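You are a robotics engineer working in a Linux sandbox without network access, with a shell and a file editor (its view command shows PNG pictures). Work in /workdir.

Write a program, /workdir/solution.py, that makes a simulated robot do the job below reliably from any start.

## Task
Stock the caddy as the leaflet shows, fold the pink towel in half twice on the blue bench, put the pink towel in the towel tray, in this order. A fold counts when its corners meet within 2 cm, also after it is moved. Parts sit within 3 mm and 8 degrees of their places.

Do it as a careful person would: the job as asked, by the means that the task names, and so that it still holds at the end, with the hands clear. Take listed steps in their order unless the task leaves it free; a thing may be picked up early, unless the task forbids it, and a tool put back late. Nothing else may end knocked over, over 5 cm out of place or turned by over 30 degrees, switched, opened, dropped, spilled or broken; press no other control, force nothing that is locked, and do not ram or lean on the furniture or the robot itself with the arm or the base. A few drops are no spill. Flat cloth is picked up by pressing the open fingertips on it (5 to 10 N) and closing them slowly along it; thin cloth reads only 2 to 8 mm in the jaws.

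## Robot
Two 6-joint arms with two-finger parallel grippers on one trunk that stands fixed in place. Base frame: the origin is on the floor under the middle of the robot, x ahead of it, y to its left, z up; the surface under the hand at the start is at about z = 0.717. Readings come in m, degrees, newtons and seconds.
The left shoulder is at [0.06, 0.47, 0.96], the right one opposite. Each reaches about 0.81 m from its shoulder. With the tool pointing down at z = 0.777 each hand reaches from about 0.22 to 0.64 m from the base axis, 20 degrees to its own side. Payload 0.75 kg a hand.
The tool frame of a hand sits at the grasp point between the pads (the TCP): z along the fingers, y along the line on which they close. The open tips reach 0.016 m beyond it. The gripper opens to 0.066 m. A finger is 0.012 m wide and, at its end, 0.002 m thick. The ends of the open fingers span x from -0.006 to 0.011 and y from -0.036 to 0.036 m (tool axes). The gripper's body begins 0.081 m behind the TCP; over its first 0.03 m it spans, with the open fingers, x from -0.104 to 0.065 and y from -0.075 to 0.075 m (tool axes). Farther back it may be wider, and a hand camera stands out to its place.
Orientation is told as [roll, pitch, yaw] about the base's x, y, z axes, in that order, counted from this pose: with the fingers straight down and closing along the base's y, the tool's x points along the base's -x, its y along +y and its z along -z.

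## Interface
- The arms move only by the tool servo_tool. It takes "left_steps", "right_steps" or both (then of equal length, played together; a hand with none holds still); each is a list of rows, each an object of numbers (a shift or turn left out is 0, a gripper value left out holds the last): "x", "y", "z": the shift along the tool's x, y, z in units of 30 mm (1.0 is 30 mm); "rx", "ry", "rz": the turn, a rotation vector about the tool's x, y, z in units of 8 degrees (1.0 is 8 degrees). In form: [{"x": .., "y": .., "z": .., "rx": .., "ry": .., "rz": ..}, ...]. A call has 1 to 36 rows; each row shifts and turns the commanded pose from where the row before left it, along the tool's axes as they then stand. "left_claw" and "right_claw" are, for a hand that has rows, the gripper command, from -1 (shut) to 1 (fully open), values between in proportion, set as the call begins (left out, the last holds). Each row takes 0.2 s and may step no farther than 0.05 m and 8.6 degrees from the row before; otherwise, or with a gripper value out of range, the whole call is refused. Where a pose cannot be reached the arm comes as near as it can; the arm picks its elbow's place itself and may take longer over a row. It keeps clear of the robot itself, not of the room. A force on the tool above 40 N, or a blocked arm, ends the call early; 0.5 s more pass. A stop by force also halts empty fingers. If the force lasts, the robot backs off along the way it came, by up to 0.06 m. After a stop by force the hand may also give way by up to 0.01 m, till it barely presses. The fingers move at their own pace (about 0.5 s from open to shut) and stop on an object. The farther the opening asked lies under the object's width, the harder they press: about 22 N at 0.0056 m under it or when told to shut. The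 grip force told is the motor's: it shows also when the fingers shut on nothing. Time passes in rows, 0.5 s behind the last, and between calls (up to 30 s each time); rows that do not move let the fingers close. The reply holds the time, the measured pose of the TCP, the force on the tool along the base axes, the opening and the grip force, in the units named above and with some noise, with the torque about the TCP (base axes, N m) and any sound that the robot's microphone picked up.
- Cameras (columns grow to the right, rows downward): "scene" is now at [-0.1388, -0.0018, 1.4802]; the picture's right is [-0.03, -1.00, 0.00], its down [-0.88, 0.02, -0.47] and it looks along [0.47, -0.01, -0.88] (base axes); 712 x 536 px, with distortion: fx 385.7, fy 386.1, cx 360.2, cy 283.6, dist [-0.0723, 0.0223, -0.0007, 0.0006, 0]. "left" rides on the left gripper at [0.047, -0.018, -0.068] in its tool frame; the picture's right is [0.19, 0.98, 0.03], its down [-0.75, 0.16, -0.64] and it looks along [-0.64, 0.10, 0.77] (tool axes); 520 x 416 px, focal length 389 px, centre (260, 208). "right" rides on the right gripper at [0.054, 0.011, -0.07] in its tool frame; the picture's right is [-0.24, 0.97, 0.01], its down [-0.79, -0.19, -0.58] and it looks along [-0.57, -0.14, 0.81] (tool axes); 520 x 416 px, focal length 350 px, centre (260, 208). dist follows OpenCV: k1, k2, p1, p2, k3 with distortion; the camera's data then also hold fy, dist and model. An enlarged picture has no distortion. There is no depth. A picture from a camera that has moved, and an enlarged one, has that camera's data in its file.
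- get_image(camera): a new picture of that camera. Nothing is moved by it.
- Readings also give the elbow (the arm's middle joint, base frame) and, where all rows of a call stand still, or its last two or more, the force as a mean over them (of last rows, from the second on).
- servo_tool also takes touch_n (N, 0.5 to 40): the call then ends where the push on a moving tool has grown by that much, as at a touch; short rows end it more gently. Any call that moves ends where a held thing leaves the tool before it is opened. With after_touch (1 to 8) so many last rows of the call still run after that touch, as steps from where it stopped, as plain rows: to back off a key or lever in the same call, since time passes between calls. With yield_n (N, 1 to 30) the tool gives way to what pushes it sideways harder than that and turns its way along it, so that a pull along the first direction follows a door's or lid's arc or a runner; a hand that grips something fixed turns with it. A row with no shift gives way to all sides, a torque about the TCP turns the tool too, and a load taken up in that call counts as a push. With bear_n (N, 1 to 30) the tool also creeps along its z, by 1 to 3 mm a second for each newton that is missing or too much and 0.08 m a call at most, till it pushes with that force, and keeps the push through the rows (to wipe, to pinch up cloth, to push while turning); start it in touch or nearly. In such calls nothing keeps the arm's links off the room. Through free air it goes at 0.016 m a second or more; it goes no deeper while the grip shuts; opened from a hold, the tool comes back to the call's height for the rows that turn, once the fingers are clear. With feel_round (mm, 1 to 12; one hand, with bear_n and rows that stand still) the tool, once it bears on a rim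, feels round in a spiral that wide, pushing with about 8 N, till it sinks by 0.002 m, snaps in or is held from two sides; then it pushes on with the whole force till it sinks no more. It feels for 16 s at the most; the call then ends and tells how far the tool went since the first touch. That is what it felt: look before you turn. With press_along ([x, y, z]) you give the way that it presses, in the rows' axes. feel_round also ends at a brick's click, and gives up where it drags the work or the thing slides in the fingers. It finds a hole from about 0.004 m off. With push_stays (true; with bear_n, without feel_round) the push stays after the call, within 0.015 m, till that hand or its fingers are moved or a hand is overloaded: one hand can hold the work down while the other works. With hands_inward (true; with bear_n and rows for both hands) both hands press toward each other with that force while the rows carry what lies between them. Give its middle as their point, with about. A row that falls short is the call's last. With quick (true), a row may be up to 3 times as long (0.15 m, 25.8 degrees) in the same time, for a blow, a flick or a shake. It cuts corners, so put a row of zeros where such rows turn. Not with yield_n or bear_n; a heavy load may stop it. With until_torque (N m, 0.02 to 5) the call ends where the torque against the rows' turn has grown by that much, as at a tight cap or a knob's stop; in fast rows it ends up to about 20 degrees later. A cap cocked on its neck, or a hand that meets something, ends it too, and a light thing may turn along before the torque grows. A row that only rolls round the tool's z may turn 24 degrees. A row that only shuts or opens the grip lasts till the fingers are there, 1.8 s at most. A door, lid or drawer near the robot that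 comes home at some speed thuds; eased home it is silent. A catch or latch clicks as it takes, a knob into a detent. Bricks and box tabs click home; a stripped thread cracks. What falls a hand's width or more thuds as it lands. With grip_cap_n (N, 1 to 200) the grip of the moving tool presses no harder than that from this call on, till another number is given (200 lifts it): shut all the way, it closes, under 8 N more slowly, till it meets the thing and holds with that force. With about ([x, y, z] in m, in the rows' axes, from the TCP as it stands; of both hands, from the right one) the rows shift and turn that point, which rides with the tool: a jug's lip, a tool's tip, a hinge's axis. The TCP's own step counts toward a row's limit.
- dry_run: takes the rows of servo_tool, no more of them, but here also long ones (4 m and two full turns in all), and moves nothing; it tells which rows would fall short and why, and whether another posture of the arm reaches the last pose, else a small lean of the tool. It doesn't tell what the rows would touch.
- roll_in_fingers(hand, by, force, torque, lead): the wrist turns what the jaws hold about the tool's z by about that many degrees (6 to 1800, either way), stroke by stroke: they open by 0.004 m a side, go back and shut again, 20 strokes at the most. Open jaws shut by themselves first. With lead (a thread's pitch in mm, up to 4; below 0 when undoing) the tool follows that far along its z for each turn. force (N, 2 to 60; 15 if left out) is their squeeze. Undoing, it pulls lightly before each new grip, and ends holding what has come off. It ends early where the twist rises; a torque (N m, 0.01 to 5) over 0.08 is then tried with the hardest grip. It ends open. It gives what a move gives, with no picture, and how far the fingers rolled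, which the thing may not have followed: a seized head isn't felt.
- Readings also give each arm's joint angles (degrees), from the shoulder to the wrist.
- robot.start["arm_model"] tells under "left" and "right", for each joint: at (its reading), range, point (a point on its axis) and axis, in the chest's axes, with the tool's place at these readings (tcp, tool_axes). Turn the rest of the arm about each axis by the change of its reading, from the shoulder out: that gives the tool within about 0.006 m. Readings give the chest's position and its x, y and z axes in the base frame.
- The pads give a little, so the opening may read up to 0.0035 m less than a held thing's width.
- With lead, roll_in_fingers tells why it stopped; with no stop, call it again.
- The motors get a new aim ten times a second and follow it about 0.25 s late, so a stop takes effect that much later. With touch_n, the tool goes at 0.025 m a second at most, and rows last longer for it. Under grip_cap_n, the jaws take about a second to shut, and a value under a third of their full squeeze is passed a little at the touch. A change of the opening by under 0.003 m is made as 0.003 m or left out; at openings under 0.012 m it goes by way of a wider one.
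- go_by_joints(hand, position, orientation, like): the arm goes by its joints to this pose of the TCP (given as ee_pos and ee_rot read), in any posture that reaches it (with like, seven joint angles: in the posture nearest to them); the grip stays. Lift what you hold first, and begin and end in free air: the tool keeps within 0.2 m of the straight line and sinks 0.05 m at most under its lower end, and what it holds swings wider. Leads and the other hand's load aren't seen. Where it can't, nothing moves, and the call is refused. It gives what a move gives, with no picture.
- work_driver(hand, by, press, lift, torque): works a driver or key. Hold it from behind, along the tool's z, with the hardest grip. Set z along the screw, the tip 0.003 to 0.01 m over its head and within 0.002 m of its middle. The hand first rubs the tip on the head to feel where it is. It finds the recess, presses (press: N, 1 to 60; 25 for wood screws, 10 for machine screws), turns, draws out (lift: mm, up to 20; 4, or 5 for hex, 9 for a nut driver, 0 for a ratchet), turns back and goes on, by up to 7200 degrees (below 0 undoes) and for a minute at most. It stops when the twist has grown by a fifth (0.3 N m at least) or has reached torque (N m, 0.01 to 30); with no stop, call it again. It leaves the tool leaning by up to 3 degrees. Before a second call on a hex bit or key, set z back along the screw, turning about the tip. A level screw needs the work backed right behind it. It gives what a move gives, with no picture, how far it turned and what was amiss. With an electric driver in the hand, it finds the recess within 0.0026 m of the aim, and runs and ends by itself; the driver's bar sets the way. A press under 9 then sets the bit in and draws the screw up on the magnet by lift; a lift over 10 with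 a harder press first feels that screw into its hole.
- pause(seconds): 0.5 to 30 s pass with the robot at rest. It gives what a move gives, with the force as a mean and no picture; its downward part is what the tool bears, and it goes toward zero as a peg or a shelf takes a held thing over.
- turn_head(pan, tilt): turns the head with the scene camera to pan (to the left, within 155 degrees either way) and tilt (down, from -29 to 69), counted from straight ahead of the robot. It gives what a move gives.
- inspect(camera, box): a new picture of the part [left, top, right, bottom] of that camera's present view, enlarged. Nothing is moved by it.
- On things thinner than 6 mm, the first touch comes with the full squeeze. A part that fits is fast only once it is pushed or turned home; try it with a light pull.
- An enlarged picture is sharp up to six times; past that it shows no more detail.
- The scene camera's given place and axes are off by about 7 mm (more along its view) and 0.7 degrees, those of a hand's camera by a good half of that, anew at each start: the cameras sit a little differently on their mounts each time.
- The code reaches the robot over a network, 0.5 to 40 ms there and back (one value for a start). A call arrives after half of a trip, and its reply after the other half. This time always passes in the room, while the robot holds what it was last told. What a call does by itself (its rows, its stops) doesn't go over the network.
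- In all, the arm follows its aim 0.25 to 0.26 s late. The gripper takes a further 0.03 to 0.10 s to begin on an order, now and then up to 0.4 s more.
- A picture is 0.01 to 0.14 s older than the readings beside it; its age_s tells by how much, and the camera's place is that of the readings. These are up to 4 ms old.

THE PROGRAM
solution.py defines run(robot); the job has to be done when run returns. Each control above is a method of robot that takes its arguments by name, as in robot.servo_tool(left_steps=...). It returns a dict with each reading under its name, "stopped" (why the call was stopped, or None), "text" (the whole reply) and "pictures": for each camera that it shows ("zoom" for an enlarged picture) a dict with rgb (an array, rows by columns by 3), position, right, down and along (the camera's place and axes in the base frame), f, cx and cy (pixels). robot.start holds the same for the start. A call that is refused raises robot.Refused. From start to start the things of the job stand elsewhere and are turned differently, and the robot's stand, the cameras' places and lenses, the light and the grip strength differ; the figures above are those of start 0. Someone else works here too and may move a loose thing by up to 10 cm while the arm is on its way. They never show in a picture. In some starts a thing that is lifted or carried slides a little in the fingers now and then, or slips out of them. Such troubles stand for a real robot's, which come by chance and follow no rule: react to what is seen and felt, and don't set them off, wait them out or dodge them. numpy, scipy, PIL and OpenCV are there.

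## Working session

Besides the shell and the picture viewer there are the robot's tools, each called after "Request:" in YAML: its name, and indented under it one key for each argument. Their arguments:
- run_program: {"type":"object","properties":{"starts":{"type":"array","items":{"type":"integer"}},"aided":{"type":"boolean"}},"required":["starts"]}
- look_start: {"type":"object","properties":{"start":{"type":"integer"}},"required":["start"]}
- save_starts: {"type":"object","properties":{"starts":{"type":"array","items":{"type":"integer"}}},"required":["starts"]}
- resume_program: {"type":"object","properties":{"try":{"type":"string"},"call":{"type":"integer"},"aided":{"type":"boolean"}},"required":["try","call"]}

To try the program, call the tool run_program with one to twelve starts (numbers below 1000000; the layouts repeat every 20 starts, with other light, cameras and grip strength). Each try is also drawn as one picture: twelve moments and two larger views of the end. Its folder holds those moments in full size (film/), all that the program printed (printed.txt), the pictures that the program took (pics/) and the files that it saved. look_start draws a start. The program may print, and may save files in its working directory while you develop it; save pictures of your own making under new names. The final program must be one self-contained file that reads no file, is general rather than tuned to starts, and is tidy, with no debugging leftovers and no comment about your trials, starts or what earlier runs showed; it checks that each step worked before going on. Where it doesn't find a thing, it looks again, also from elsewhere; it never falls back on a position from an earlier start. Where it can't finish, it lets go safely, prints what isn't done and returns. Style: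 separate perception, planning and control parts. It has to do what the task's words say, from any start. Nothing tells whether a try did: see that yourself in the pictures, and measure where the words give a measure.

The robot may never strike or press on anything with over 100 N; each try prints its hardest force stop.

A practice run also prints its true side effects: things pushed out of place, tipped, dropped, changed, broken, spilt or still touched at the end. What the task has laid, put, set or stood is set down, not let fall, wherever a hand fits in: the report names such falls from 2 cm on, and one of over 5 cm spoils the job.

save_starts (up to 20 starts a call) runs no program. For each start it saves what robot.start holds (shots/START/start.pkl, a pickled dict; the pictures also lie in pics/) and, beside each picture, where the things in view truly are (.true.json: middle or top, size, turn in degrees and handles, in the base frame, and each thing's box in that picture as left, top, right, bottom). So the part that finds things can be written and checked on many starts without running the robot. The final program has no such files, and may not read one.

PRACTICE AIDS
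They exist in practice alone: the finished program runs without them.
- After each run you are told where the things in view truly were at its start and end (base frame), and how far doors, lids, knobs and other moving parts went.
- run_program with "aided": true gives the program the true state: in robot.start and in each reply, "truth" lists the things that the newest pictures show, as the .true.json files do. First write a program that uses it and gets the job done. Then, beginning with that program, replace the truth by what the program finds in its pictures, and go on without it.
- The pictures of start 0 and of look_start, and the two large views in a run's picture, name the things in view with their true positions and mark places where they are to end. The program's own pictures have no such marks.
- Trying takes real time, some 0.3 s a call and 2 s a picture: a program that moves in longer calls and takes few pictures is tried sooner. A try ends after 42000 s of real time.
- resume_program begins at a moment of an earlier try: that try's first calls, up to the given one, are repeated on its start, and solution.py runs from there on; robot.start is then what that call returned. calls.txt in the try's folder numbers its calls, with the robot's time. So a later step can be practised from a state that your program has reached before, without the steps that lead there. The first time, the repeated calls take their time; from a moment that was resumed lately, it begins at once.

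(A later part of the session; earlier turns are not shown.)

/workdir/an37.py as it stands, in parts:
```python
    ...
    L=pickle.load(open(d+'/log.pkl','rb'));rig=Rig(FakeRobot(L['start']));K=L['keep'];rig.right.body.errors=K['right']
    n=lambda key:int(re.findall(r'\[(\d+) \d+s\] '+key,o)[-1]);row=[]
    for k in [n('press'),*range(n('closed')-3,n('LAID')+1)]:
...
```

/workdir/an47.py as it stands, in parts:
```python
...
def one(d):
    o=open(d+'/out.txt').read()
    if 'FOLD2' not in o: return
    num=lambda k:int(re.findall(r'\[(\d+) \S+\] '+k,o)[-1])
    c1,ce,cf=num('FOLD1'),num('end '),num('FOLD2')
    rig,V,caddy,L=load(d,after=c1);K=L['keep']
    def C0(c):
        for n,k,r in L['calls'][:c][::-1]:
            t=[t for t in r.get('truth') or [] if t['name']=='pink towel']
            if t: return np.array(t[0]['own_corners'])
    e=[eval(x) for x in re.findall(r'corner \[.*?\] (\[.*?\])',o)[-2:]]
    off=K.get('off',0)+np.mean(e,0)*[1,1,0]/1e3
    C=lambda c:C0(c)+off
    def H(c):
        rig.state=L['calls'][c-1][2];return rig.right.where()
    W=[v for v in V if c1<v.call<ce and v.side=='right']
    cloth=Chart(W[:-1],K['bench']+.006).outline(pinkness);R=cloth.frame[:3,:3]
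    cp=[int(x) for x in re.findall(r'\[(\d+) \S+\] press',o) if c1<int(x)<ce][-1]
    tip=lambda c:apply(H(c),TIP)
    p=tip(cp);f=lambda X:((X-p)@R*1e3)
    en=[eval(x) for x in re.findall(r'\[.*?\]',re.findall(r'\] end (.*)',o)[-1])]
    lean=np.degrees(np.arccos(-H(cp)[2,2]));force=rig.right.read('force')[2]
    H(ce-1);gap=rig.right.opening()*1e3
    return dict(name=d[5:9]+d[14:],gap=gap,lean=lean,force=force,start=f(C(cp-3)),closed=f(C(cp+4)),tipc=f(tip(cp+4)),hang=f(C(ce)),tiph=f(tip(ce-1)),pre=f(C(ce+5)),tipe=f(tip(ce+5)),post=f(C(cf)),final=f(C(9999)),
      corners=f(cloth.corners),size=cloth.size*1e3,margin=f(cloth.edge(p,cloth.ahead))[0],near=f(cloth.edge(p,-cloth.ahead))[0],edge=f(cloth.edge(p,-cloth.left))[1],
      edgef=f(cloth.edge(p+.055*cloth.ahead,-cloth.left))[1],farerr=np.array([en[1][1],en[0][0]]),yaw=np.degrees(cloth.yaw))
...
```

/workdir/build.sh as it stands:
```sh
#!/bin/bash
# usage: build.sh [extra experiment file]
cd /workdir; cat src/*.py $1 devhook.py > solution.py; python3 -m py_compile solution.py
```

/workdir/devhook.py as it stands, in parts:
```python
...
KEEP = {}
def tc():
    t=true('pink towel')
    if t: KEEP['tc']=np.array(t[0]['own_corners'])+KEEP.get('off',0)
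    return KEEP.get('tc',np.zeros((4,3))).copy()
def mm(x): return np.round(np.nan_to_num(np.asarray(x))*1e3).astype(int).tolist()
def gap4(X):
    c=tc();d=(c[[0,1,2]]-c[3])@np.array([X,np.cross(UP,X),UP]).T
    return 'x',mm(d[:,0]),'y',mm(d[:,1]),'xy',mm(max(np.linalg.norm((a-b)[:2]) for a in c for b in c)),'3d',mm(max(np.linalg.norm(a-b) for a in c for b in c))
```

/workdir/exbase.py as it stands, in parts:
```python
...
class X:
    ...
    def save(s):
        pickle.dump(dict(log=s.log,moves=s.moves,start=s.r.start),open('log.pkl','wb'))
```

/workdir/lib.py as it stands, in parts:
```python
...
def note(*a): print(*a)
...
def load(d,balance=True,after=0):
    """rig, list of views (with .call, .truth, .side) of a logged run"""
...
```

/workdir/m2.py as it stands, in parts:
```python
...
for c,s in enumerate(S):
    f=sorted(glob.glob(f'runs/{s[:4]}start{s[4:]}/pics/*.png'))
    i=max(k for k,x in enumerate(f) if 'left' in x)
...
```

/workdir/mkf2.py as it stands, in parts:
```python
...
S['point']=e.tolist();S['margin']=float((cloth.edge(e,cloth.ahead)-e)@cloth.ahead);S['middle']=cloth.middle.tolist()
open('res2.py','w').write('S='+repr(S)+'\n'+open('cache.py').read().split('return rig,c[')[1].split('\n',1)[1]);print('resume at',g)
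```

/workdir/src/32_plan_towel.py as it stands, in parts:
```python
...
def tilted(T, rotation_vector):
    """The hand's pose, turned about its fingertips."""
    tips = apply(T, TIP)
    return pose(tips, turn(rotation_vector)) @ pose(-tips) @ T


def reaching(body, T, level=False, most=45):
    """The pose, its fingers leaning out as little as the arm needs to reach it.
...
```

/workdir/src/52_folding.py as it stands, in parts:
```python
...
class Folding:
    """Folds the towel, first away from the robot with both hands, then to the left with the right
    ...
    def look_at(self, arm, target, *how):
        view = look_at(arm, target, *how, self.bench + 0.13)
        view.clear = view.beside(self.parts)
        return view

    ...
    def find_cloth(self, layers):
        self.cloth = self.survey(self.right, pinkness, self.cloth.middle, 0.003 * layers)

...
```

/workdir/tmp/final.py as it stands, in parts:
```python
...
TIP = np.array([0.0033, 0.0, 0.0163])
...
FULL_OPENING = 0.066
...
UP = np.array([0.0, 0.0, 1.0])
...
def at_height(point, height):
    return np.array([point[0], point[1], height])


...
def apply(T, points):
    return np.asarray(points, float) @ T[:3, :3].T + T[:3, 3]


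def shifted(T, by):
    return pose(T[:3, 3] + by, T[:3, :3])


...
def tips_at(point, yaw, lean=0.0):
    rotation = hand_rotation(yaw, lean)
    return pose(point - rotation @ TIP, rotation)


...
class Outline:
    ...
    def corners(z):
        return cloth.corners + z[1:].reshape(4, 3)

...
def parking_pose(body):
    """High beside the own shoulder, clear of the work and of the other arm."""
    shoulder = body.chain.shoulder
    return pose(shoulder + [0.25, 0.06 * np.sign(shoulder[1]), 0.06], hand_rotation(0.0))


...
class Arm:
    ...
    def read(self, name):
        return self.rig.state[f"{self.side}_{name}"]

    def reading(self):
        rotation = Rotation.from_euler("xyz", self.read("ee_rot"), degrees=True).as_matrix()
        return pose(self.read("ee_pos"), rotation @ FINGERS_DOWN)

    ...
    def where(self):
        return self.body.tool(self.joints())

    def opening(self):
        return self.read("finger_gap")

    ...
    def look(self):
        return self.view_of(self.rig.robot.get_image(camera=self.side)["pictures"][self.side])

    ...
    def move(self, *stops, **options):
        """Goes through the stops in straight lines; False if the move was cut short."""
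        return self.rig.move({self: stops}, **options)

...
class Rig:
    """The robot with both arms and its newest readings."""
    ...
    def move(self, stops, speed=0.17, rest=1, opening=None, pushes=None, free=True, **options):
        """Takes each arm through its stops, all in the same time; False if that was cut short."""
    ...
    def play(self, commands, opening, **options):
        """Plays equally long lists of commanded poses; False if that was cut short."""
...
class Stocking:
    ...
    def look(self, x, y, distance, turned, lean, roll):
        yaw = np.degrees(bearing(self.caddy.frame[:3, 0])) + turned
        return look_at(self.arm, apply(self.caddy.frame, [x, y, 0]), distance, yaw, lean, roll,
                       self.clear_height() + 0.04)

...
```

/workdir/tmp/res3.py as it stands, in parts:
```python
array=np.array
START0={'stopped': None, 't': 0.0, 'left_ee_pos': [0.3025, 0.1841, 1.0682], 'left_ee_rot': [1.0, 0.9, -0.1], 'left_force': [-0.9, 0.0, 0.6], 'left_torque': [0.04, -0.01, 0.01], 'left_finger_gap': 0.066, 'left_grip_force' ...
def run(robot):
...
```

```bash
cd /workdir; cat devhook.py | cut -c1-170; cat ex16.py | cut -c1-200; cat cache.py | cut -c1-200
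```

```text
# ---- development hooks (not part of the final program)
import pickle, time, traceback
np.set_printoptions(precision=4, suppress=True, linewidth=220, formatter={"float": lambda x: "%.3f" % x if abs(x) < 1 and _FINE[0] else "%.1f" % x})
_FINE = [False]
_OUT = []
_SPY = []
def note(*a):
    s = _SPY[0] if _SPY else None
    _OUT.append((f"[{len(s.calls)} {s.t:.0f}s] " if s else "") + " ".join("%.4g" % x if isinstance(x, (float, np.floating)) else str(x) for x in a).replace("\n", " "))
class Spy:
    def __init__(self, robot):
        self.r = robot; self.start = robot.start; self.Refused = robot.Refused; self.calls = []; self.t = 0; self.truth = robot.start.get("truth")
    def __getattr__(self, name):
        def call(**k):
            r = getattr(self.r, name)(**k)
            self.calls.append((name, k, r)); self.t = r.get("t", self.t); self.truth = r.get("truth") or self.truth
            if r.get("stopped") or "out of reach" in r["text"] or "sound" in r["text"]:
                note("!!", r.get("stopped"), {a: r[a] for a in r if "reach" in a or "sound" in a})
            return r
        return call
def true(name):
    return [t for t in (_SPY[0].truth or []) if t["name"] == name] if _SPY else []
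_run = run
def run(robot):
    spy = Spy(robot); _SPY[:] = [spy]; del _OUT[:]; t0 = time.time(); c0 = time.process_time()
    try:
        _run(spy)
    except Exception:
        note("EXC", traceback.format_exc().splitlines()[-1], [(f.name, f.line[:40]) for f in traceback.extract_tb(__import__("sys").exc_info()[2])[:1:-1]]); print(traceba
    note("wall", time.time() - t0, "cpu", time.process_time() - c0)
    open("out.txt", "w").write("\n".join(_OUT) + "\n")
    pickle.dump(dict(start=spy.start, calls=spy.calls, keep=KEEP), open("log.pkl", "wb"))
KEEP = {}
def tc():
    t=true('pink towel')
    if t: KEEP['tc']=np.array(t[0]['own_corners'])+KEEP.get('off',0)
    return KEEP.get('tc',np.zeros((4,3))).copy()
def mm(x): return np.round(np.nan_to_num(np.asarray(x))*1e3).astype(int).tolist()
def gap4(X):
    c=tc();d=(c[[0,1,2]]-c[3])@np.array([X,np.cross(UP,X),UP]).T
    return 'x',mm(d[:,0]),'y',mm(d[:,1]),'xy',mm(max(np.linalg.norm((a-b)[:2]) for a in c for b in c)),'3d',mm(max(np.linalg.norm(a-b) for a in c for b in c))
def run(robot):
    rig=Rig(robot)
    rig.right.move(parking_pose(rig.right.body))
    S=Stocking(rig.left);S.measure();arm=S.arm
    rng=np.random.default_rng(int(abs(robot.start['left_ee_pos'][0])*1e4))
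    seed=int(rng.integers(1000));KEEP['drops']=[];KEEP['surveys']=[]
    order=list(rng.permutation(len(S.loose)));todo=[S.loose[i] for i in order]
    todo.sort(key=lambda p:rng.random()-(.35 if p.kind in(TUBE,TIMER,FLOSS) else 0))
    for n,part in enumerate(todo[:4]):
        try:
            S.loose.remove(part);hole=[h for h in HOLES if h[0]==part.kind.colour][0]
            part,grasp=S.approach(part,hole);held=S.take(part,grasp)
            arm.move(shifted(arm.where(),UP*.1),speed=.08)
            spot=part.foot if n!=2 else S.caddy.point([rng.uniform(-.04,.02),rng.uniform(-.09,.05),0])
            yaw=bearing(spot-arm.body.chain.shoulder)+rng.uniform(-1.2,1.2)
            R=hand_rotation(yaw,np.radians(55 if n!=2 else 5))
            T=pose(spot+UP*(.045)-R@apply(held.frame,UP*held.height/2),R)
            arm.move(shifted(T,UP*.09))
            P=hand_points(arm.body,.066)
            while min(o.distance_to(apply(T,P)).min() for o in S.loose)<.004: T=shifted(T,UP*.005)
            arm.move(T,speed=.08);arm.grip(min(arm.opening()+.02,.066),rest=4);arm.move(shifted(T,UP*.12));arm.grip(.066)
            KEEP['drops'].append((part.kind.name,spot))
        except Failure as f: note('FAIL',f);arm.grip(.066);arm.move(shifted(arm.where(),UP*.1))
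    S.survey()
    for t in _SPY[0].truth:
        if t.get('tilt',0)>3: note(t['name'],t['centre'],t['tilt'])
CACHE={(0.3377, 0.3385, 1.0276): {'n': 0, 'left': [0.010653485534988478, 0.00484111388973382, -0.0018623339282080405, -0.029435969081482792, 0.006692918124632526, -0.006577626215066645, -0.00346402511
def cached(robot):
    rig=Rig(robot);p=np.array(robot.start['left_ee_pos']);c=CACHE[min(CACHE,key=lambda k:np.linalg.norm(p-k))]
    rig.left.body.errors=np.array(c['left']);rig.right.body.errors=np.array(c['right']);rig.left.balance=np.array(c['lb']);rig.right.balance=np.array(c['rb'])
    KEEP.update(left=rig.left.body.errors,right=rig.right.body.errors,left_balance=rig.left.balance,right_balance=rig.right.balance,bench=c['bench'],off=np.array(c['off']))
    return rig,c['n'],c['bench'],np.array(c['off'])
def snap(robot,centre,half=.22):
    p=robot.start['pictures']['scene'];R=np.array([p['right'],p['down'],p['along']])
    c=(np.array(centre)+DIAGONALS*half-p['position'])@R.T;px=c[:,:2]/c[:,2:]*p['f']+[p['cx'],p['cy']]
    h,w=536,712;lo=np.maximum(px.min(0),0);hi=np.minimum(px.max(0),[w,h])
    robot.inspect(camera='scene',box=[int(x) for x in (*lo,*hi)])
```

```bash
cd /workdir && for f in ex5 ex6 ex7 ex8 ex9; do echo "## $f"; cut -c1-175 $f.py; done | head -170
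```

```text
## ex5
def tip_pose(p,yaw,lean):
    R=hand_rotation(yaw,lean);return pose(p-R@TIP,R)
def both(rig,stops,speed=.08,rest=1,opening=None):
    paths={a:trace_path([a.where(),*s],speed) for a,s in stops.items()}
    n=max(map(len,paths.values()))
    return rig.play({a:a.commands_for([p[min(len(p)-1,int((k+1)*len(p)/n-1e-9))] for k in range(n)]+p[-1:]*rest) for a,p in paths.items()},{a:opening for a in stops})
def pinch(arm,T,width):
    arm.move(shifted(T,UP*.05),opening=width);arm.lower(T,(.02,.006))
    down=[float(x) for x in -UP@arm.command[:3,:3]];z0=arm.reading()[2,3]
    arm.grip(width,rest=10,bear_n=7,press_along=down);note('bear',(apply(arm.where(),TIP)-apply(T,TIP))*1e3,arm.read('force'),arm.rig.state['text'].split('chest axes')[1][50:]
    for w in np.linspace(width,0,5)[1:]: arm.grip(w,rest=3,bear_n=7,press_along=down)
    note('pinched',arm.opening(),(apply(arm.where(),TIP)-apply(T,TIP))*1e3,arm.read('force'))
    arm.command=shifted(arm.command,UP*(arm.reading()[2,3]-z0-.01))
    arm.move(shifted(T,UP*.012),speed=.03,rest=3);note('lifted',arm.opening(),(apply(arm.where(),TIP)-apply(T,TIP))*1e3,arm.read('force'))
def run(robot):
    rig,n,bench,off=cached(robot);L,R=rig.left,rig.right
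    c=tc();c[:,2]=bench+.003;m=c.mean(0);X=unit(c[2]+c[3]-c[0]-c[1]);Y=np.cross(UP,X);yaw0=bearing(X)
    width,turned,lean={0:(.04,0,35),16:(.03,0,35),14:(.03,40,38)}[n]
    take={};put={}
    for arm,far,near,s in ((L,3,0,1),(R,2,1,-1)):
        yaw=yaw0-s*np.radians(turned);line=heading(yaw+s*np.pi/2)
        p=c[far]-.012*X-.008*s*Y-line*width/2;d=p-c[far]
        take[arm]=(p,yaw,np.radians(lean));put[arm]=c[near]+d-2*(d@X)*X
        note(arm.side,arm.body.reaches(tip_pose(*take[arm])))
    both(rig,{a:[shifted(tip_pose(*take[a]),UP*.1-.05*X)] for a in take},.17)
    for a in take: pinch(a,tip_pose(*take[a]),width);a.look()
    snap(robot,m);note(tc()*1e3)
    def at(a,u):
        p,yaw,lean=take[a];return tip_pose(p+u*(put[a]-p)+UP*(.012+.11*np.sin(np.pi*u)),yaw,lean)
    for us in ((.1,.2,.3,.4,.5),(.6,.7,.8),(.9,1.)):
        both(rig,{a:[at(a,u) for u in us] for a in take},.07,2);snap(robot,m);note(us[-1],(tc()-c[[0,1,1,0]])*1e3,L.opening(),R.opening())
    L.look();R.look()
    both(rig,{a:[at(a,1)] for a in take},.07,4,opening=.04);L.look();R.look();note('open',(tc()-c[[0,1,1,0]])*1e3)
    both(rig,{a:[shifted(at(a,1),UP*.06)] for a in take},.07,2)
    both(rig,{a:[viewpoint(a.body,put[a]+.03*X,.25,0,-15)] for a in take},.17,4,opening=.066);L.look();R.look();snap(robot,m);note('end',(tc()-c[[0,1,1,0]])*1e3,true('pink tow
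## ex6
def fold1(robot,rig,bench,film=False):
    L,R=rig.left,rig.right;A=((L,3,0,1),(R,2,1,-1))
    c=tc();c[:,2]=bench+.004;m=c.mean(0);X=unit(c[2]+c[3]-c[0]-c[1]);Y=np.cross(UP,X);yaw0=bearing(X)
    P={a:c[nr]+X*.017-.014*s*Y for a,f,nr,s in A};T={a:tip_pose(P[a],yaw0-s*np.pi/2) for a,f,nr,s in A}
    gap=lambda:mm(tc()[[3,2]]-tc()[[0,1]])
    both(rig,{a:[shifted(T[a],UP*.12)] for a in T},.17)
    pinch(rig,T,{L:.05,R:.05})
    both(rig,{a:[shifted(T[a],.05*X+UP*.1),shifted(T[a],.02*X+UP*.21)] for a in T},.08,3)
    d=tc();d[:,2]=bench+.004
    Q={a:d[f]+(P[a]-c[nr])@Y*Y-.039*X for a,f,nr,s in A}
    def at(back,h): return {a:[shifted(T[a],Q[a]-P[a]-back*X+UP*h)] for a in T}
    for w in ((.115,.125),(.055,.07),(0,.014)): both(rig,at(*w),.06,1)
    both(rig,at(0,.014),.07,4,opening=.04)
    both(rig,at(0,.09),.07,3,opening=.066);L.look();R.look();note('fold1',gap(),true('pink towel')[0]['lies_open'])
    L.move(parking_pose(L.body))
    return X,Y,m
def gap4():
    c=tc();return mm(c[[0,1,2]]-c[3]),mm(max(np.linalg.norm(a-b) for a in c for b in c))
def run(robot):
    rig,n,bench,off=cached(robot);L,R=rig.left,rig.right
    X,Y,m=fold1(robot,rig,bench);yaw0=bearing(X);m=m-.1*X-.05*Y
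    width,inset,along={0:(.05,.017,.075),14:(.06,.022,.075),16:(.06,.022,.055)}[n]
    c=tc();p=c[[1,2]].mean(0)-along*X+inset*Y;p[2]=bench+.009;T=tip_pose(p,yaw0)
    R.move(shifted(T,UP*.09));pinch(rig,{R:T},{R:width});R.look();snap(robot,m,.17)
    both(rig,{R:[shifted(T,.05*Y+UP*.1),shifted(T,.04*Y+UP*.19)]},.08,3);snap(robot,m,.17);note('up',mm(tc()-c))
    d=tc();q=d[[0,3]].mean(0)-along*X-(inset+width/2-.003)*Y;q[2]=p[2]
    def at(back,h): return {R:[tip_pose(q-back*Y+UP*h,yaw0)]}
    for w in ((.11,.125),(.055,.07),(0,.016)): both(rig,at(*w),.06,1);note(w,gap4())
    R.look();snap(robot,m,.17)
    both(rig,at(0,.016),.07,4,opening=.05)
    both(rig,at(0,.12),.07,3,opening=.066);R.look();snap(robot,m,.17);note('fold2',gap4(),true('pink towel')[0]['lies_open'],true('pink towel')[0]['top_z']-bench)
    v=[look_at(R,q-.03*Y,.3,y,-25,0,bench+.1) for y in (0,70)]
    ch=Chart(v,bench+.012);pt=ch.patch(pinkness);cl=Cloth(*ch.box(pt),ch.grid[pt]);note(mm(cl.half*2))
    X,Y=cl.frame[:3,0],cl.frame[:3,1]
    s={0:-1,14:-1,16:1}[n]
    p=cl.middle+s*Y*(cl.half[1]-.025);p[2]=bench+.014;T=tip_pose(p,bearing(X))
    R.move(shifted(T,UP*.09));pinch(rig,{R:T},{R:.066});R.look();note(gap4())
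    both(rig,{R:[shifted(T,-s*.04*Y+UP*.07),shifted(T,-s*.06*Y+UP*.16)]},.06,3);snap(robot,m,.17);note('up',gap4())
    tr=true('towel tray')[-1];t=np.array(tr.get('centre',tr.get('top')))+off;t[2]=bench+.018;ty=wrap(np.radians(tr['yaw']),np.pi/2);Y=heading(ty+np.pi/2)
    for a,h in ((-.06,.16),(-.06,.11),(-.01,.06),(.025,.016)): both(rig,{R:[tip_pose(t+s*a*Y+UP*h,ty)]},.07,1);note(a,h,gap4())
    snap(robot,t,.15);R.grip(.066,4);R.move(shifted(R.where(),UP*.1),speed=.06)
    look_at(R,t,.25,0,-25,0,bench+.1);snap(robot,t,.15);note('end',gap4())
## ex7
def gap4(X=None):
    c=tc();d=c[[0,1,2]]-c[3]
    if X is not None: d=d@np.array([X,np.cross(UP,X),UP]).T
    return mm(d),'xy',mm(max(np.linalg.norm((a-b)[:2]) for a in c for b in c)),'3d',mm(max(np.linalg.norm(a-b) for a in c for b in c))
def outline(R,q,bench,h):
    v=[look_at(R,q,.3,y,-25,0,bench+.1) for y in (0,70)]
    ch=Chart(v,bench+h);pt=ch.patch(pinkness);cl=Cloth(*ch.box(pt),ch.grid[pt]);note('outline',mm(cl.half*2),mm(cl.middle));return cl
def lay(rig,t,yaw,s,bench):
    R=rig.right;Y=heading(yaw+np.pi/2);t=np.array([t[0],t[1],bench])
    for a,h in ((-.08,.18),(-.07,.145),(-.03,.105),(.01,.06),(.04,.028)): both(rig,{R:[tip_pose(t+s*a*Y+UP*h,yaw)]},.06,1);note(a,h,gap4(heading(yaw)),R.opening())
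    rig.left.look()
    R.grip(.05,4);R.move(shifted(R.where(),UP*.1),speed=.06,opening=.066);rig.left.look()
    note('LAID',gap4(heading(yaw)),true('pink towel')[0]['lies_open'],true('pink towel')[0]['top_z']-bench)
def run(robot):
    rig,n,bench,off=cached(robot);L,R=rig.left,rig.right
    X,Y,m=fold1(robot,rig,bench);yaw=bearing(X);s=-1
    c=tc();p=c.mean(0)-{0:.075,14:.06,16:.075}[n]*X;p[2]=bench+.006;T=tip_pose(p,yaw)
    look_at(L,p+UP*.05,.36,-80,15,0,bench+.14)
    R.move(shifted(T,UP*.09));pinch(rig,{R:T},{R:.066},force={0:7,14:7,16:10}[n]);L.look()
    both(rig,{R:[shifted(T,UP*.17)]},.06,3);L.look();note('up',gap4(X),R.opening(),mm(tc()-apply(R.where(),TIP)))
    t=p.copy();t[0]=max(t[0],.42)
    lay(rig,t,yaw,s,bench)
    for inset in (.02,.01):
        cl=outline(R,t,bench,.012);X,Y=cl.frame[:3,0],cl.frame[:3,1];yaw=bearing(X)
        p=cl.middle+s*Y*(cl.half[1]-inset);p[2]=bench+.008;T=tip_pose(p,yaw)
        R.move(shifted(T,UP*.09));pinch(rig,{R:T},{R:.066});L.look()
        both(rig,{R:[shifted(T,-s*.04*Y+UP*.07),shifted(T,-s*.06*Y+UP*.17)]},.06,3);L.look();note('up',gap4(X),R.opening(),mm(tc()-apply(R.where(),TIP)))
        lay(rig,t,yaw,s,bench)
    outline(R,t,bench,.012)
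## ex8
def rolled(T,a): return T@pose(TIP,turn([a,0,0]))@pose(-TIP)
def run(robot):
    rig,n,bench,off=cached(robot);L,R=rig.left,rig.right
    X,Y,m=fold1(robot,rig,bench);yaw=bearing(X);s=-1
    width,inset,force,hs={0:(.05,.031,7,.026),14:(.06,.022,9,.026),16:(.05,.02,10,.032)}[n];along=.072
    c=tc();p=c[[1,2]].mean(0)-along*X+inset*Y;p[2]=bench+.006;T=tip_pose(p,yaw)
    look_at(L,p+UP*.05+.07*Y,.4,-60,15,0,bench+.14)
    R.move(shifted(T,UP*.09));pinch(rig,{R:T},{R:width},force);L.look()
    both(rig,{R:[shifted(T,.05*Y+UP*.1),shifted(T,.02*Y+UP*.18)]},.08,3);L.look();note('up',mm(tc()-c),R.opening())
    d=tc();q=d[[0,3]].mean(0)-along*X-(inset+width/2-.003)*Y;q[2]=bench
    def at(back,h): return {R:[tip_pose(q-back*Y+UP*h,yaw)]}
    for w in ((.11,.125),(.055,.075),(0,hs)): both(rig,at(*w),.06,1)
    L.look();note('down',gap4(X))
    for k in (1,2): both(rig,at(-.01*k,hs),.03,0,opening=.008+.02*k)
    L.look();note('open',gap4(X))
    both(rig,at(-.08,hs),.04,1);note('swept',gap4(X))
    both(rig,at(-.08,.12),.07,3);L.look();note('FOLD2',gap4(X),true('pink towel')[0]['lies_open'],true('pink towel')[0]['top_z']-bench)
    t=q-.03*Y
    for inset in (.02,):
        cl=outline(R,t,bench,.012);X,Y=cl.frame[:3,0],cl.frame[:3,1];yaw=bearing(X)
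        p=cl.middle+s*Y*(cl.half[1]-inset);p[2]=bench+.008;T=tip_pose(p,yaw)
        R.move(shifted(T,UP*.09));pinch(rig,{R:T},{R:.066});L.look()
        both(rig,{R:[shifted(T,-s*.04*Y+UP*.07),shifted(T,-s*.06*Y+UP*.17)]},.06,3);L.look();note('up',gap4(X),R.opening(),mm(tc()-apply(R.where(),TIP)))
        lay(rig,t,yaw,s,bench)
    outline(R,t,bench,.012)
## ex9
def centre_carry(rig,t,bench,quarter,width=.055):
    L,R=rig.left,rig.right
    cl=outline(R,t,bench,.012);X=cl.frame[:3,0];yaw=bearing(X)+quarter*np.pi/2;note('CENTRE',quarter,gap4(X))
    p=cl.middle.copy();p[2]=bench+.008;T=tip_pose(p,yaw)
    R.move(shifted(T,UP*.09));pinch(rig,{R:T},{R:width},8)
    both(rig,{R:[shifted(T,UP*.08)]},.06,3);L.look();note('up',gap4(X),R.opening(),mm(tc()[:,2]-apply(R.where(),TIP)[2]))
    both(rig,{R:[shifted(T,UP*.012)]},.05,1);both(rig,{R:[T]},.03,1,push=3)
    for w in (.025,.045,.066): R.grip(w,2)
    R.move(shifted(T,UP*.1),speed=.06);L.look();note('LAID',gap4(X),true('pink towel')[0]['top_z']-bench)
    return t,bench
def drag_carry(rig,t,bench,_):
    L,R=rig.left,rig.right
    cl=outline(R,t,bench,.012);X,Y=cl.frame[:3,0],cl.frame[:3,1];yaw=bearing(X);note('DRAG',gap4(X))
    p=cl.middle-Y*(cl.half[1]-.02);p[2]=bench+.008;T=tip_pose(p,yaw)
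    tr=true('towel tray')[-1];t=np.array(tr.get('centre',tr.get('top')))+KEEP['off'];t[2]=bench+.004
    way=bearing(t-cl.middle)+np.pi/2;ty=way+wrap(np.radians(tr['yaw'])-way,np.pi/2);Yt=heading(ty+np.pi/2)
    R.move(shifted(T,UP*.09));pinch(rig,{R:T},{R:.066})
    both(rig,{R:[shifted(T,UP*.055)]},.05,1);L.look()
    both(rig,{R:[tip_pose(t+.04*Yt+UP*.06,ty)]},.05,1);note('over',gap4(heading(ty)))
    both(rig,{R:[tip_pose(t-.02*Yt+UP*.05,ty),tip_pose(t-.04*Yt+UP*.025,ty)]},.05,1)
    R.grip(.05,4);R.move(shifted(R.where(),UP*.1),speed=.06,opening=.066);look_at(R,t,.3,0,-25,0,bench+.1);note('LAID',gap4(heading(ty)),true('pink towel')[0]['top_z']-bench,n
    return t,bench+.004
def run(robot):
    rig,n,bench,off=cached(robot);L,R=rig.left,rig.right
    X,Y,m=fold1(robot,rig,bench)
    t=fold2(rig,bench,X,Y)
    A,B,C=(centre_carry,0),(centre_carry,1),(drag_carry,0)
    for f,a in {0:(A,C,B),14:(B,C,A),16:(C,A,B)}[n]: t,bench=f(rig,t,bench,a)
```

```bash
cd /workdir && cat lib.py | cut -c1-200; cat mkres3.py | cut -c1-200; grep -n "def tips_at" -A8 src/*.py; grep -n "^def look_at" -A16 src/*.py; grep -n "class Outline" -A62 src/26_towel.py
```

```text
import glob
def note(*a): print(*a)
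def true(n): return []
KEEP={};_SPY=[]
for _f in sorted(glob.glob('/workdir/src/*.py')): exec(compile(open(_f).read(),_f,'exec'))
from dev import start,truth,rmat,mont,pickle,json
class FakeRobot:
    def __init__(s,st): s.start=st
def bgr(v): return np.clip(v.rgb,0,255).astype(np.uint8)[:,:,::-1].copy()
def load(d,balance=True,after=0):
    """rig, list of views (with .call, .truth, .side) of a logged run"""
    L=pickle.load(open(d+'/log.pkl','rb'));rig=Rig(FakeRobot(L['start']));K=L['keep'];V=[]
    for a in(rig.left,rig.right):
        if a.side in K: a.body.errors=K[a.side]
        if balance and a.side+'_balance' in K: a.balance=K[a.side+'_balance']
    for i,(name,k,r) in enumerate(L['calls']):
        if 'left_ee_pos' in r: rig.state=r
        if name in('get_image','inspect') and k['camera']!='scene' and i>=after:
            v=getattr(rig,k['camera']).view_of(list(r['pictures'].values())[0]);v.call=i+1;v.truth=r.get('truth');v.side=k['camera'];V.append(v)
    return rig,V,(Caddy(*K['caddy']) if 'caddy' in K else None),L
def truth_map(caddy,tr):
    """transform from true base frame to the arm's calibrated frame, by the caddy"""
    t=[t for t in tr if t['name']=='hygiene caddy'][0]
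    yaw=bearing(caddy.frame[:3,0]);ty=yaw+wrap(np.radians(t['turn'] if 'turn' in t else t['yaw'])-yaw,np.pi/2)
    F=pose([t['centre'][0],t['centre'][1],t['centre'][2]+t['size'][2]/2],turn(UP*ty))
    return caddy.frame@inverse(F)
def replay(L,side='left'):
    """(call number, call, reply, commanded joints, read joints) for each servo call"""
    rig=Rig(FakeRobot(L['start']));arm=getattr(rig,side);C=arm.reading();out=[]
    for i,(name,k,r) in enumerate(L['calls']):
        if name!='servo_tool' or side+'_steps' not in k: continue
        for w in k[side+'_steps']: C=C@twist(np.r_[np.array([w[a] for a in 'xyz'])*.03,np.radians([w['r'+a]*8 for a in 'xyz'])])
        rig.state=r;q=arm.joints();out.append((i+1,k,r,arm.body.chain.solve(C,q),q))
        if r['stopped'] or 'out of reach' in r['text']: C=arm.reading()
    return out
def show_fit(part,v,others=(),size=400,span=.001,margin=.25):
    px=v.project(part.hull());c=(px.max(0)+px.min(0))/2;w=(px.max(0)-px.min(0)).max()*(1+margin);k=size/w
    A=np.array([[k,0,size/2-k*c[0]],[0,k,size/2-k*c[1]]]);im=cv2.warpAffine(bgr(v),A,(size,size),flags=cv2.INTER_CUBIC)
    f=lambda p:tuple(np.round(A@[*p,1]).astype(int).tolist())
    for p in v.project(apply(part.frame,expected_edges(part,v)[0])): cv2.circle(im,f(p),1,(255,255,0),-1)
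    for p in trace_part(part,v,others,span)[1]: cv2.circle(im,f(p),1,(255,0,255),-1)
    return im
import lib;from lib import *
lib.note=lambda *a:0
rig,V,caddy,L=load('runs/058_start113');K=L['keep']
st={k:v for k,v in L['start'].items() if k not in('text','truth')};st['pictures']={c:{k:v for k,v in p.items() if k!='rgb'} for c,p in st['pictures'].items()}
S=Stocking(rig.left);S.caddy=caddy;S.read_board([v for v in V if 17<v.call<28])
h=K['held'][0]
print(len(S.loose),h[:3])
open('tmp/res3.py','w').write(f'''
array=np.array
START0={st!r}
def run(robot):
    now=robot.start;robot.start=START0;rig=Rig(robot);rig.state=now
    for a in(rig.left,rig.right): a.command=a.reading()
    a=rig.left;a.body.errors=KEEP['left']=np.array({K['left'].tolist()});a.balance=KEEP['left_balance']=np.array({K['left_balance'].tolist()})
    S=Stocking(a);S.caddy=Caddy(np.array({caddy.frame.tolist()}),{float(caddy.scale)})
    S.loose=[Part(KINDS[c],S.caddy.scale,np.array(f)) for c,f in {[(p.kind.colour,p.frame.tolist()) for p in S.loose if p.kind.colour!=h[1]]}]
    S.held=Part(KINDS[{h[1]!r}],S.caddy.scale,np.array({h[3].tolist()}))
    hole=HOLES[1];seat=S.caddy.seat(hole)
    goal=min(spun(seat,seat[:3,3],36),key=lambda g:np.linalg.norm(S.hand_for(g)[:3,:3]-np.array({[v for v in V if v.call==h[0]][0].tool[:3,:3].tolist()})))
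    try:
        in_caddy=inverse(S.caddy.frame)@goal
        S.carry(goal);S.aim(in_caddy);S.enter(S.caddy.frame@in_caddy);S.set_down(S.caddy.frame@in_caddy);S.check_seat(hole)
    except Failure as f:
        note('FAIL',f);S.let_go();S.survey()
    S.open_holes=lambda:[hole]*(hole not in S.filled);S.check_all=lambda:0
    S.fill()
''')
src/10_geometry.py:83:def tips_at(point, yaw, lean=0.0):
src/10_geometry.py-84-    rotation = hand_rotation(yaw, lean)
src/10_geometry.py-85-    return pose(point - rotation @ TIP, rotation)
src/10_geometry.py-86-
src/10_geometry.py-87-
src/10_geometry.py-88-def plumb(T):
src/10_geometry.py-89-    """The hand's pose, turned about its fingertips until the fingers point straight down."""
src/10_geometry.py-90-    return tips_at(apply(T, TIP), yaw_of(T))
src/10_geometry.py-91-
src/50_task.py:21:def look_at(arm, target, distance, yaw, lean, roll, lowest):
src/50_task.py-22-    """Takes the camera to a view of the target, the hand no lower than this, and looks."""
src/50_task.py-23-    T = viewpoint(arm.body, target, distance, yaw, lean, roll)
src/50_task.py-24-    T[2, 3] = max(T[2, 3], lowest)
src/50_task.py-25-    arm.move(within_reach(arm.body, T), rest=4)
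src/50_task.py-26-    return arm.look()
src/50_task.py-27-
src/50_task.py-28-
src/50_task.py-29-def search_caddy(arm, view, height, scale=1.0):
src/50_task.py-30-    """A view that shows the caddy, this one or another, and the caddy as it is seen there."""
src/50_task.py-31-    lookouts = [pose([0.33, y, height + 0.3], hand_rotation(0.0, np.radians(lean)))
src/50_task.py-32-                for lean in (-5, -25) for y in (0.32, 0.2, 0.44, 0.0)]
src/50_task.py-33-    while True:
src/50_task.py-34-        caddy = find_caddy(view, height, scale)
src/50_task.py-35-        if caddy:
src/50_task.py-36-            return view, caddy
src/50_task.py-37-        if not lookouts:
55:class Outline:
56-    """A flat thing: the points that it covers, those beside it that no view showed, and the
57-    least rectangle round it, whose x points more or less ahead."""
58-
59-    def __init__(self, points, unseen):
60-        self.points, self.unseen = points, unseen
61-        angle = np.radians(cv2.minAreaRect(np.float32(points[:, :2]))[2])
62-        self.yaw = wrap(angle, np.pi / 2)
63-        rotation = turn(UP * self.yaw)
64-        local = points @ rotation
65-        self.middle = rotation @ (local.max(0) + local.min(0)) / 2
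66-        self.frame = pose(self.middle, rotation)
67-        self.ahead, self.left = rotation.T[:2]
68-        self.size = np.ptp(local, axis=0)[:2]
69-        self.fullness = len(points) * Chart.CELL ** 2 / self.size.prod()
70-        self.outward = unit(DIAGONALS @ rotation.T)
71-        self.corners = points[np.argmax(points @ self.outward.T, 0)]
72-
73-    def edge(self, start, way, band=0.012):
74-        """Where a line from this point, along this way, leaves the thing for good."""
75-        offsets = self.points - start
76-        reaches = np.sort(offsets[np.abs(offsets @ np.cross(UP, way)) < band] @ way)
77-        outermost = round(band / Chart.CELL)
78-        return start + way * (reaches[-outermost] if len(reaches) > 4 * outermost else np.nan)
79-
80-    def shows(self, point):
81-        """Whether the outline is seen at this point, rather than cut off by a view's end."""
82-        return np.isfinite(point).all() and np.sum(np.linalg.norm(self.unseen - point, axis=1) < 0.008) < 12
83-
84-    def distance_to(self, points):
85-        """How far points are beside the rectangle; negative inside it."""
86-        beyond = np.abs(apply(inverse(self.frame), points)[..., :2]) - self.size / 2
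87-        return np.linalg.norm(np.maximum(beyond, 0), axis=-1) + np.minimum(beyond.max(-1), 0)
88-
89-
90-def bench_colour(view):
91-    """The bench's blue beside the towel, by which one camera's colours are matched to the other's."""
92-    towel = largest_patch(pinkness(view) > 0.5)
93-    distance = ndimage.distance_transform_edt(~towel)
94-    bench = ((abs(distance - 25) < 15) & (hue_match(view.hsv, 215, 22) > 0.4)
95-             & (view.hsv[..., 1] > 0.2) & (view.hsv[..., 1] < 0.58) & (view.hsv[..., 2] > 0.3))
96-    return np.median(view.rgb[bench], 0) if bench.sum() > 300 else None
97-
98-
99-def corner_pixel(view, expected, outward):
100-    """Where a view shows this corner of the flat towel, or None."""
101-    pink = pinkness(view)
102-    contours = cv2.findContours(np.uint8(pink > 0.5), cv2.RETR_EXTERNAL, cv2.CHAIN_APPROX_NONE)[0]
103-    pixels = np.vstack([np.zeros((0, 2))] + [c[:, 0] for c in contours if cv2.contourArea(c) > 1200])
104-    offsets = view.on_level(pixels, expected[2]) - expected
105-    near = np.linalg.norm(offsets, axis=1) < 0.12
106-    if not near.any():
107-        return None
108-    pixel = pixels[near][np.argmax(offsets[near] @ outward)]
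109-    around = view.project(view.on_level(pixel, expected[2]) + 0.012 * circle(48)[None])
110-    brightness = sample(view.hsv[..., 2], around)
111-    if (sample(view.clear, around).min() < 0.99 or np.percentile(brightness, 10) < 0.27 * brightness.max()
112-            or not 0.19 < sample(pink, around).mean() < 0.35):
113-        return None
114-    redness = cv2.GaussianBlur(np.maximum(view.rgb[..., 0] - view.rgb[..., 1], -25), (0, 0), 0.7)
115-    return cv2.cornerSubPix(redness, np.float32([[pixel]]), (7, 7), (1, 1),
116-                            (cv2.TERM_CRITERIA_COUNT, 10, 0))[0, 0].astype(float)
117-
```

```bash
cd /workdir && cat > mkres4.py <<'EOF'
# states for resuming towel runs at a note: python3 mkres4.py KEY 068_1027 ...  -> tmp/res4.py (huge), defines resumed(robot)
import sys,re,lib;from lib import *
lib.note=lambda *a:0
T={}
for s in sys.argv[2:]:
    d=f'runs/{s[:4]}start{s[4:]}';L=pickle.load(open(d+'/log.pkl','rb'));K=L['keep'];o=open(d+'/out.txt').read()
    n=int(re.findall(r'\[(\d+) \d+s\] '+sys.argv[1],o)[-1]);r=L['calls'][n-1][2]
    st={k:v for k,v in L['start'].items() if k not in('text','truth')};st['pictures']={c:{k:v for k,v in p.items() if k!='rgb'} for c,p in st['pictures'].items()}
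    mid=eval(re.findall(r'survey \d+ (\[.*?\])',o[o.rindex(sys.argv[1]):])[0])
    T[tuple(r['right_ee_pos'])]=dict(name=s,start=st,middle=np.array(mid)/1e3,**{k:K[k] for k in('left','right','left_balance','right_balance','bench','off')})
    print(s,'resume at',n)
open('tmp/res4.py','w').write(f'''
array=np.array
STATES={T!r}
def resumed(robot):
    now=robot.start;S=STATES[min(STATES,key=lambda k:np.linalg.norm(np.array(k)-now['right_ee_pos']))]
    robot.start=S['start'];rig=Rig(robot);rig.state=now
    KEEP.update({{k:v for k,v in S.items() if k!='start'}})
    for a in(rig.left,rig.right): a.command=a.reading();a.body.errors=S[a.side];a.balance=S[a.side+'_balance']
    F=Folding(rig,S['bench'],[]);F.cloth=type('C',(),dict(middle=S['middle']))
    return F
''')
EOF
python3 mkres4.py FOLD2 068_1027 068_1030 067_1012 068_1024 067_1005 066_86 066_87 068_1029
cat > ex20.py <<'EOF'

def smooth(F,inset=.062,side=.025,force=4.,height=.019,roll=.03,film=False):
    arm,cloth=F.right,F.cloth
    corner=at_height(cloth.corners[3],F.bench)
    note('corner',mm((corner-tc()[3])@cloth.frame[:3,:3]))
    hand=tilted(tips_at(corner-inset*cloth.left-side*cloth.ahead+UP*height,cloth.yaw),roll*cloth.ahead)
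    sweep=FULL_OPENING/2*cloth.left
    hand=shifted(reaching(arm.body,shifted(hand,sweep),level=True),-sweep)
    for h,speed in((.05,.12),(.022,.06),(.012,.03)): arm.move(shifted(hand,UP*h),speed=speed,opening=.013)
    f0=arm.read('force')[2]
    F.rig.move({arm:[hand]},.03,rest=2,pushes={arm:force})
    st=lambda:(arm.read('force'),mm((apply(arm.where(),TIP)-apply(hand,TIP))@cloth.frame[:3,:3]),mm(arm.opening()),gap4(cloth.ahead)[:6],mm((tc()[3]-c0)@cloth.frame[:3,:2]))
    c0=tc()[3];note('down',f0,*st())
    if film: F.left.look()
    pressing=arm.command
    for w in(.026,.039,.052,.066):
        F.rig.play({arm:[shifted(pressing,(w-.013)/2*cloth.left)]},w);note(*st())
    if film: F.left.look()
    arm.move(shifted(hand,sweep+UP*.02),shifted(hand,sweep+UP*.08),speed=.05)
    note('SMOOTH',gap4(cloth.ahead))
    if film: F.left.look()
def run(robot):
    F=resumed(robot);F.left.move(parking_pose(F.left.body));F.find_cloth(4);note('BEFORE',gap4(F.cloth.ahead))
    F.look_at(F.left,F.cloth.corners[3],.3,-70,25,0)
    smooth(F,film=True)
    smooth(F,inset=.05,side=.018,force=5)
    F.left.look()
EOF
./build.sh "tmp/res4.py ex20.py"; grep -n "DIAGONALS =" src/*.py
```

```text
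068_1027 resume at 120
068_1030 resume at 114
067_1012 resume at 112
068_1024 resume at 119
067_1005 resume at 114
066_86 resume at 116
066_87 resume at 117
068_1029 resume at 134
src/26_towel.py:52:DIAGONALS = np.array([[-1.0, 1, 0], [-1, -1, 0], [1, -1, 0], [1, 1, 0]])
```

Request:
resume_program:
  try: "068_start1030"
  call: 114
  aided: true

```text
start 1030: the program ran to its end; ended at 241 s after 29 calls; force stops 0; side effects: none; picture: runs/069_start1030/film.png
truly, at the start (base frame, m): mouthwash beaker middle [0.431, 0.282, 0.764], turned -89.0 degrees; polish tub middle [0.447, 0.37, 0.75], turned 130.0 degrees; brushing timer middle [0.362, 0.453, 0.763], turned 148.0 degrees; microbrush tube middle [0.357, 0.41, 0.76], turned -146.0 degrees; mixing pot middle [0.256, 0.431, 0.747], turned 135.0 degrees; mixing pot middle [0.288, 0.29, 0.747], turned 65.0 degrees; varnish bottle middle [0.321, 0.364, 0.758], turned 122.0 degrees; varnish bottle middle [0.281, 0.329, 0.758], turned -166.0 degrees; floss dispenser middle [0.391, 0.444, 0.751], turned -107.0 degrees; pink towel middle [0.462, 0.03, 0.724], its own corners [[0.304, 0.185, 0.724], [0.308, -0.117, 0.726], [0.612, -0.119, 0.724], [0.608, 0.183, 0.724]], 100% lying open; blue bench top [0.587, 0.028, 0.721], turned -89.0 degrees; towel tray top [0.587, -0.275, 0.725], turned -85.0 degrees; hygiene set-up board middle [0.435, 0.36, 0.725], turned -89.0 degrees; hygiene caddy middle [0.548, 0.362, 0.741], turned -89.0 degrees
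truly, at the end (base frame, m): mouthwash beaker middle [0.431, 0.282, 0.764], turned -89.0 degrees; polish tub middle [0.447, 0.37, 0.75], turned 130.0 degrees; brushing timer middle [0.362, 0.453, 0.763], turned 148.0 degrees; microbrush tube middle [0.357, 0.41, 0.76], turned -146.0 degrees; mixing pot middle [0.256, 0.431, 0.747], turned 135.0 degrees; mixing pot middle [0.288, 0.29, 0.747], turned 65.0 degrees; varnish bottle middle [0.321, 0.364, 0.758], turned 122.0 degrees; varnish bottle middle [0.281, 0.329, 0.758], turned -166.0 degrees; floss dispenser middle [0.391, 0.444, 0.751], turned -107.0 degrees; pink towel middle [0.377, -0.022, 0.734], its own corners [[0.449, 0.054, 0.73], [0.442, 0.045, 0.736], [0.44, 0.04, 0.742], [0.445, 0.054, 0.724]], 27% lying open; blue bench top [0.587, 0.028, 0.721], turned -89.0 degrees; hygiene set-up board middle [0.435, 0.36, 0.725], turned -89.0 degrees; hygiene caddy middle [0.548, 0.362, 0.741], turned -89.0 degrees; towel tray middle [0.587, -0.275, 0.731], turned -85.0 degrees; caddy leaflet middle [0.786, 0.137, 0.858], turned -86.0 degrees
```

```bash
cd /workdir; d=$(ls -d runs/* | tail -1); echo $d; cut -c1-200 $d/out.txt; cat > m3.py <<'EOF'
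from PIL import Image
import glob,sys,numpy as np
from scipy import ndimage as N
def crop(im,s):
    a=np.asarray(im).astype(int);m=(a[...,0]>a[...,1]+25)&(a[...,2]>a[...,1]-3)&(a[...,0]>a[...,2]-10)
    l,n=N.label(m);k=np.bincount(l[l>0]).argmax();y,x=np.nonzero(l==k);cx,cy=(x.min()+x.max())//2,(y.min()+y.max())//2
    return im.crop((cx-s,cy-s,cx+s,cy+s)).resize((300,300),Image.LANCZOS)
R=[sorted(glob.glob(f'runs/{s}_*/pics/*left.png'))[-5:] for s in sys.argv[1:]]
W=Image.new('RGB',(1500,300*len(R)))
for r,f in enumerate(R):
    for c,x in enumerate(f): W.paste(crop(Image.open(x).convert('RGB'),140),(300*c,300*r))
W.save('/tmp/m.png')
EOF
python3 m3.py 069
```

```text
runs/069_start1030
[5 212s] survey 2 [375, -45, 736] [159, 150] -3.27 0.9013
[5 212s] BEFORE ('x', [5, -2, -5], 'y', [-1, -9, -23], 'xy', 25, '3d', 30)
[7 216s] corner [1, -5, 0]
[11 224s] down 1.6 [-0.1, 1.0, 2.0] [-4, 0, -3] 13 ('x', [5, -2, -5], 'y', [-1, -9, -23], 'xy', 25) [0, 0]
[13 224s] [-3.8, -4.6, 4.3] [-3, 0, -6] 26 ('x', [4, -3, -5], 'y', [-1, -10, -24], 'xy', 25) [1, 1]
[14 225s] [-2.3, -4.1, 3.9] [-1, 5, -5] 39 ('x', [5, -2, -5], 'y', [-1, -9, -18], 'xy', 20) [2, 4]
[15 226s] [-2.5, -4.5, 4.8] [1, 11, -5] 52 ('x', [4, -3, -5], 'y', [-1, -10, -19], 'xy', 21) [3, 9]
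[16 228s] [-2.8, -5.0, 3.4] [1, 17, -5] 66 ('x', [5, -2, -6], 'y', [0, -9, -16], 'xy', 20) [3, 13]
[18 230s] SMOOTH ('x', [5, -1, -4], 'y', [-1, -9, -16], 'xy', 18, '3d', 25)
[19 230s] corner [-1, -20, 0]
[23 235s] down 1.7 [0.3, 0.2, 4.2] [-4, -1, -5] 13 ('x', [5, -2, -5], 'y', [-1, -10, -16], 'xy', 19) [0, 0]
[24 236s] [-3.1, -3.3, 5.9] [-3, 1, -6] 26 ('x', [5, -2, -4], 'y', [-1, -10, -17], 'xy', 19) [0, 1]
[25 236s] [-2.9, -4.7, 5.8] [-1, 6, -6] 39 ('x', [5, -2, -4], 'y', [-1, -10, -18], 'xy', 20) [1, 5]
[26 238s] [-2.9, -5.6, 6.0] [1, 11, -6] 51 ('x', [5, -2, -4], 'y', [0, -9, -17], 'xy', 20) [2, 7]
[27 238s] [-2.6, -5.5, 6.5] [2, 18, -6] 66 ('x', [5, -3, -5], 'y', [1, -8, -12], 'xy', 17) [2, 10]
[28 241s] SMOOTH ('x', [4, -2, -4], 'y', [0, -9, -14], 'xy', 17, '3d', 23)
[29 241s] wall 60.37 cpu 0.602
```

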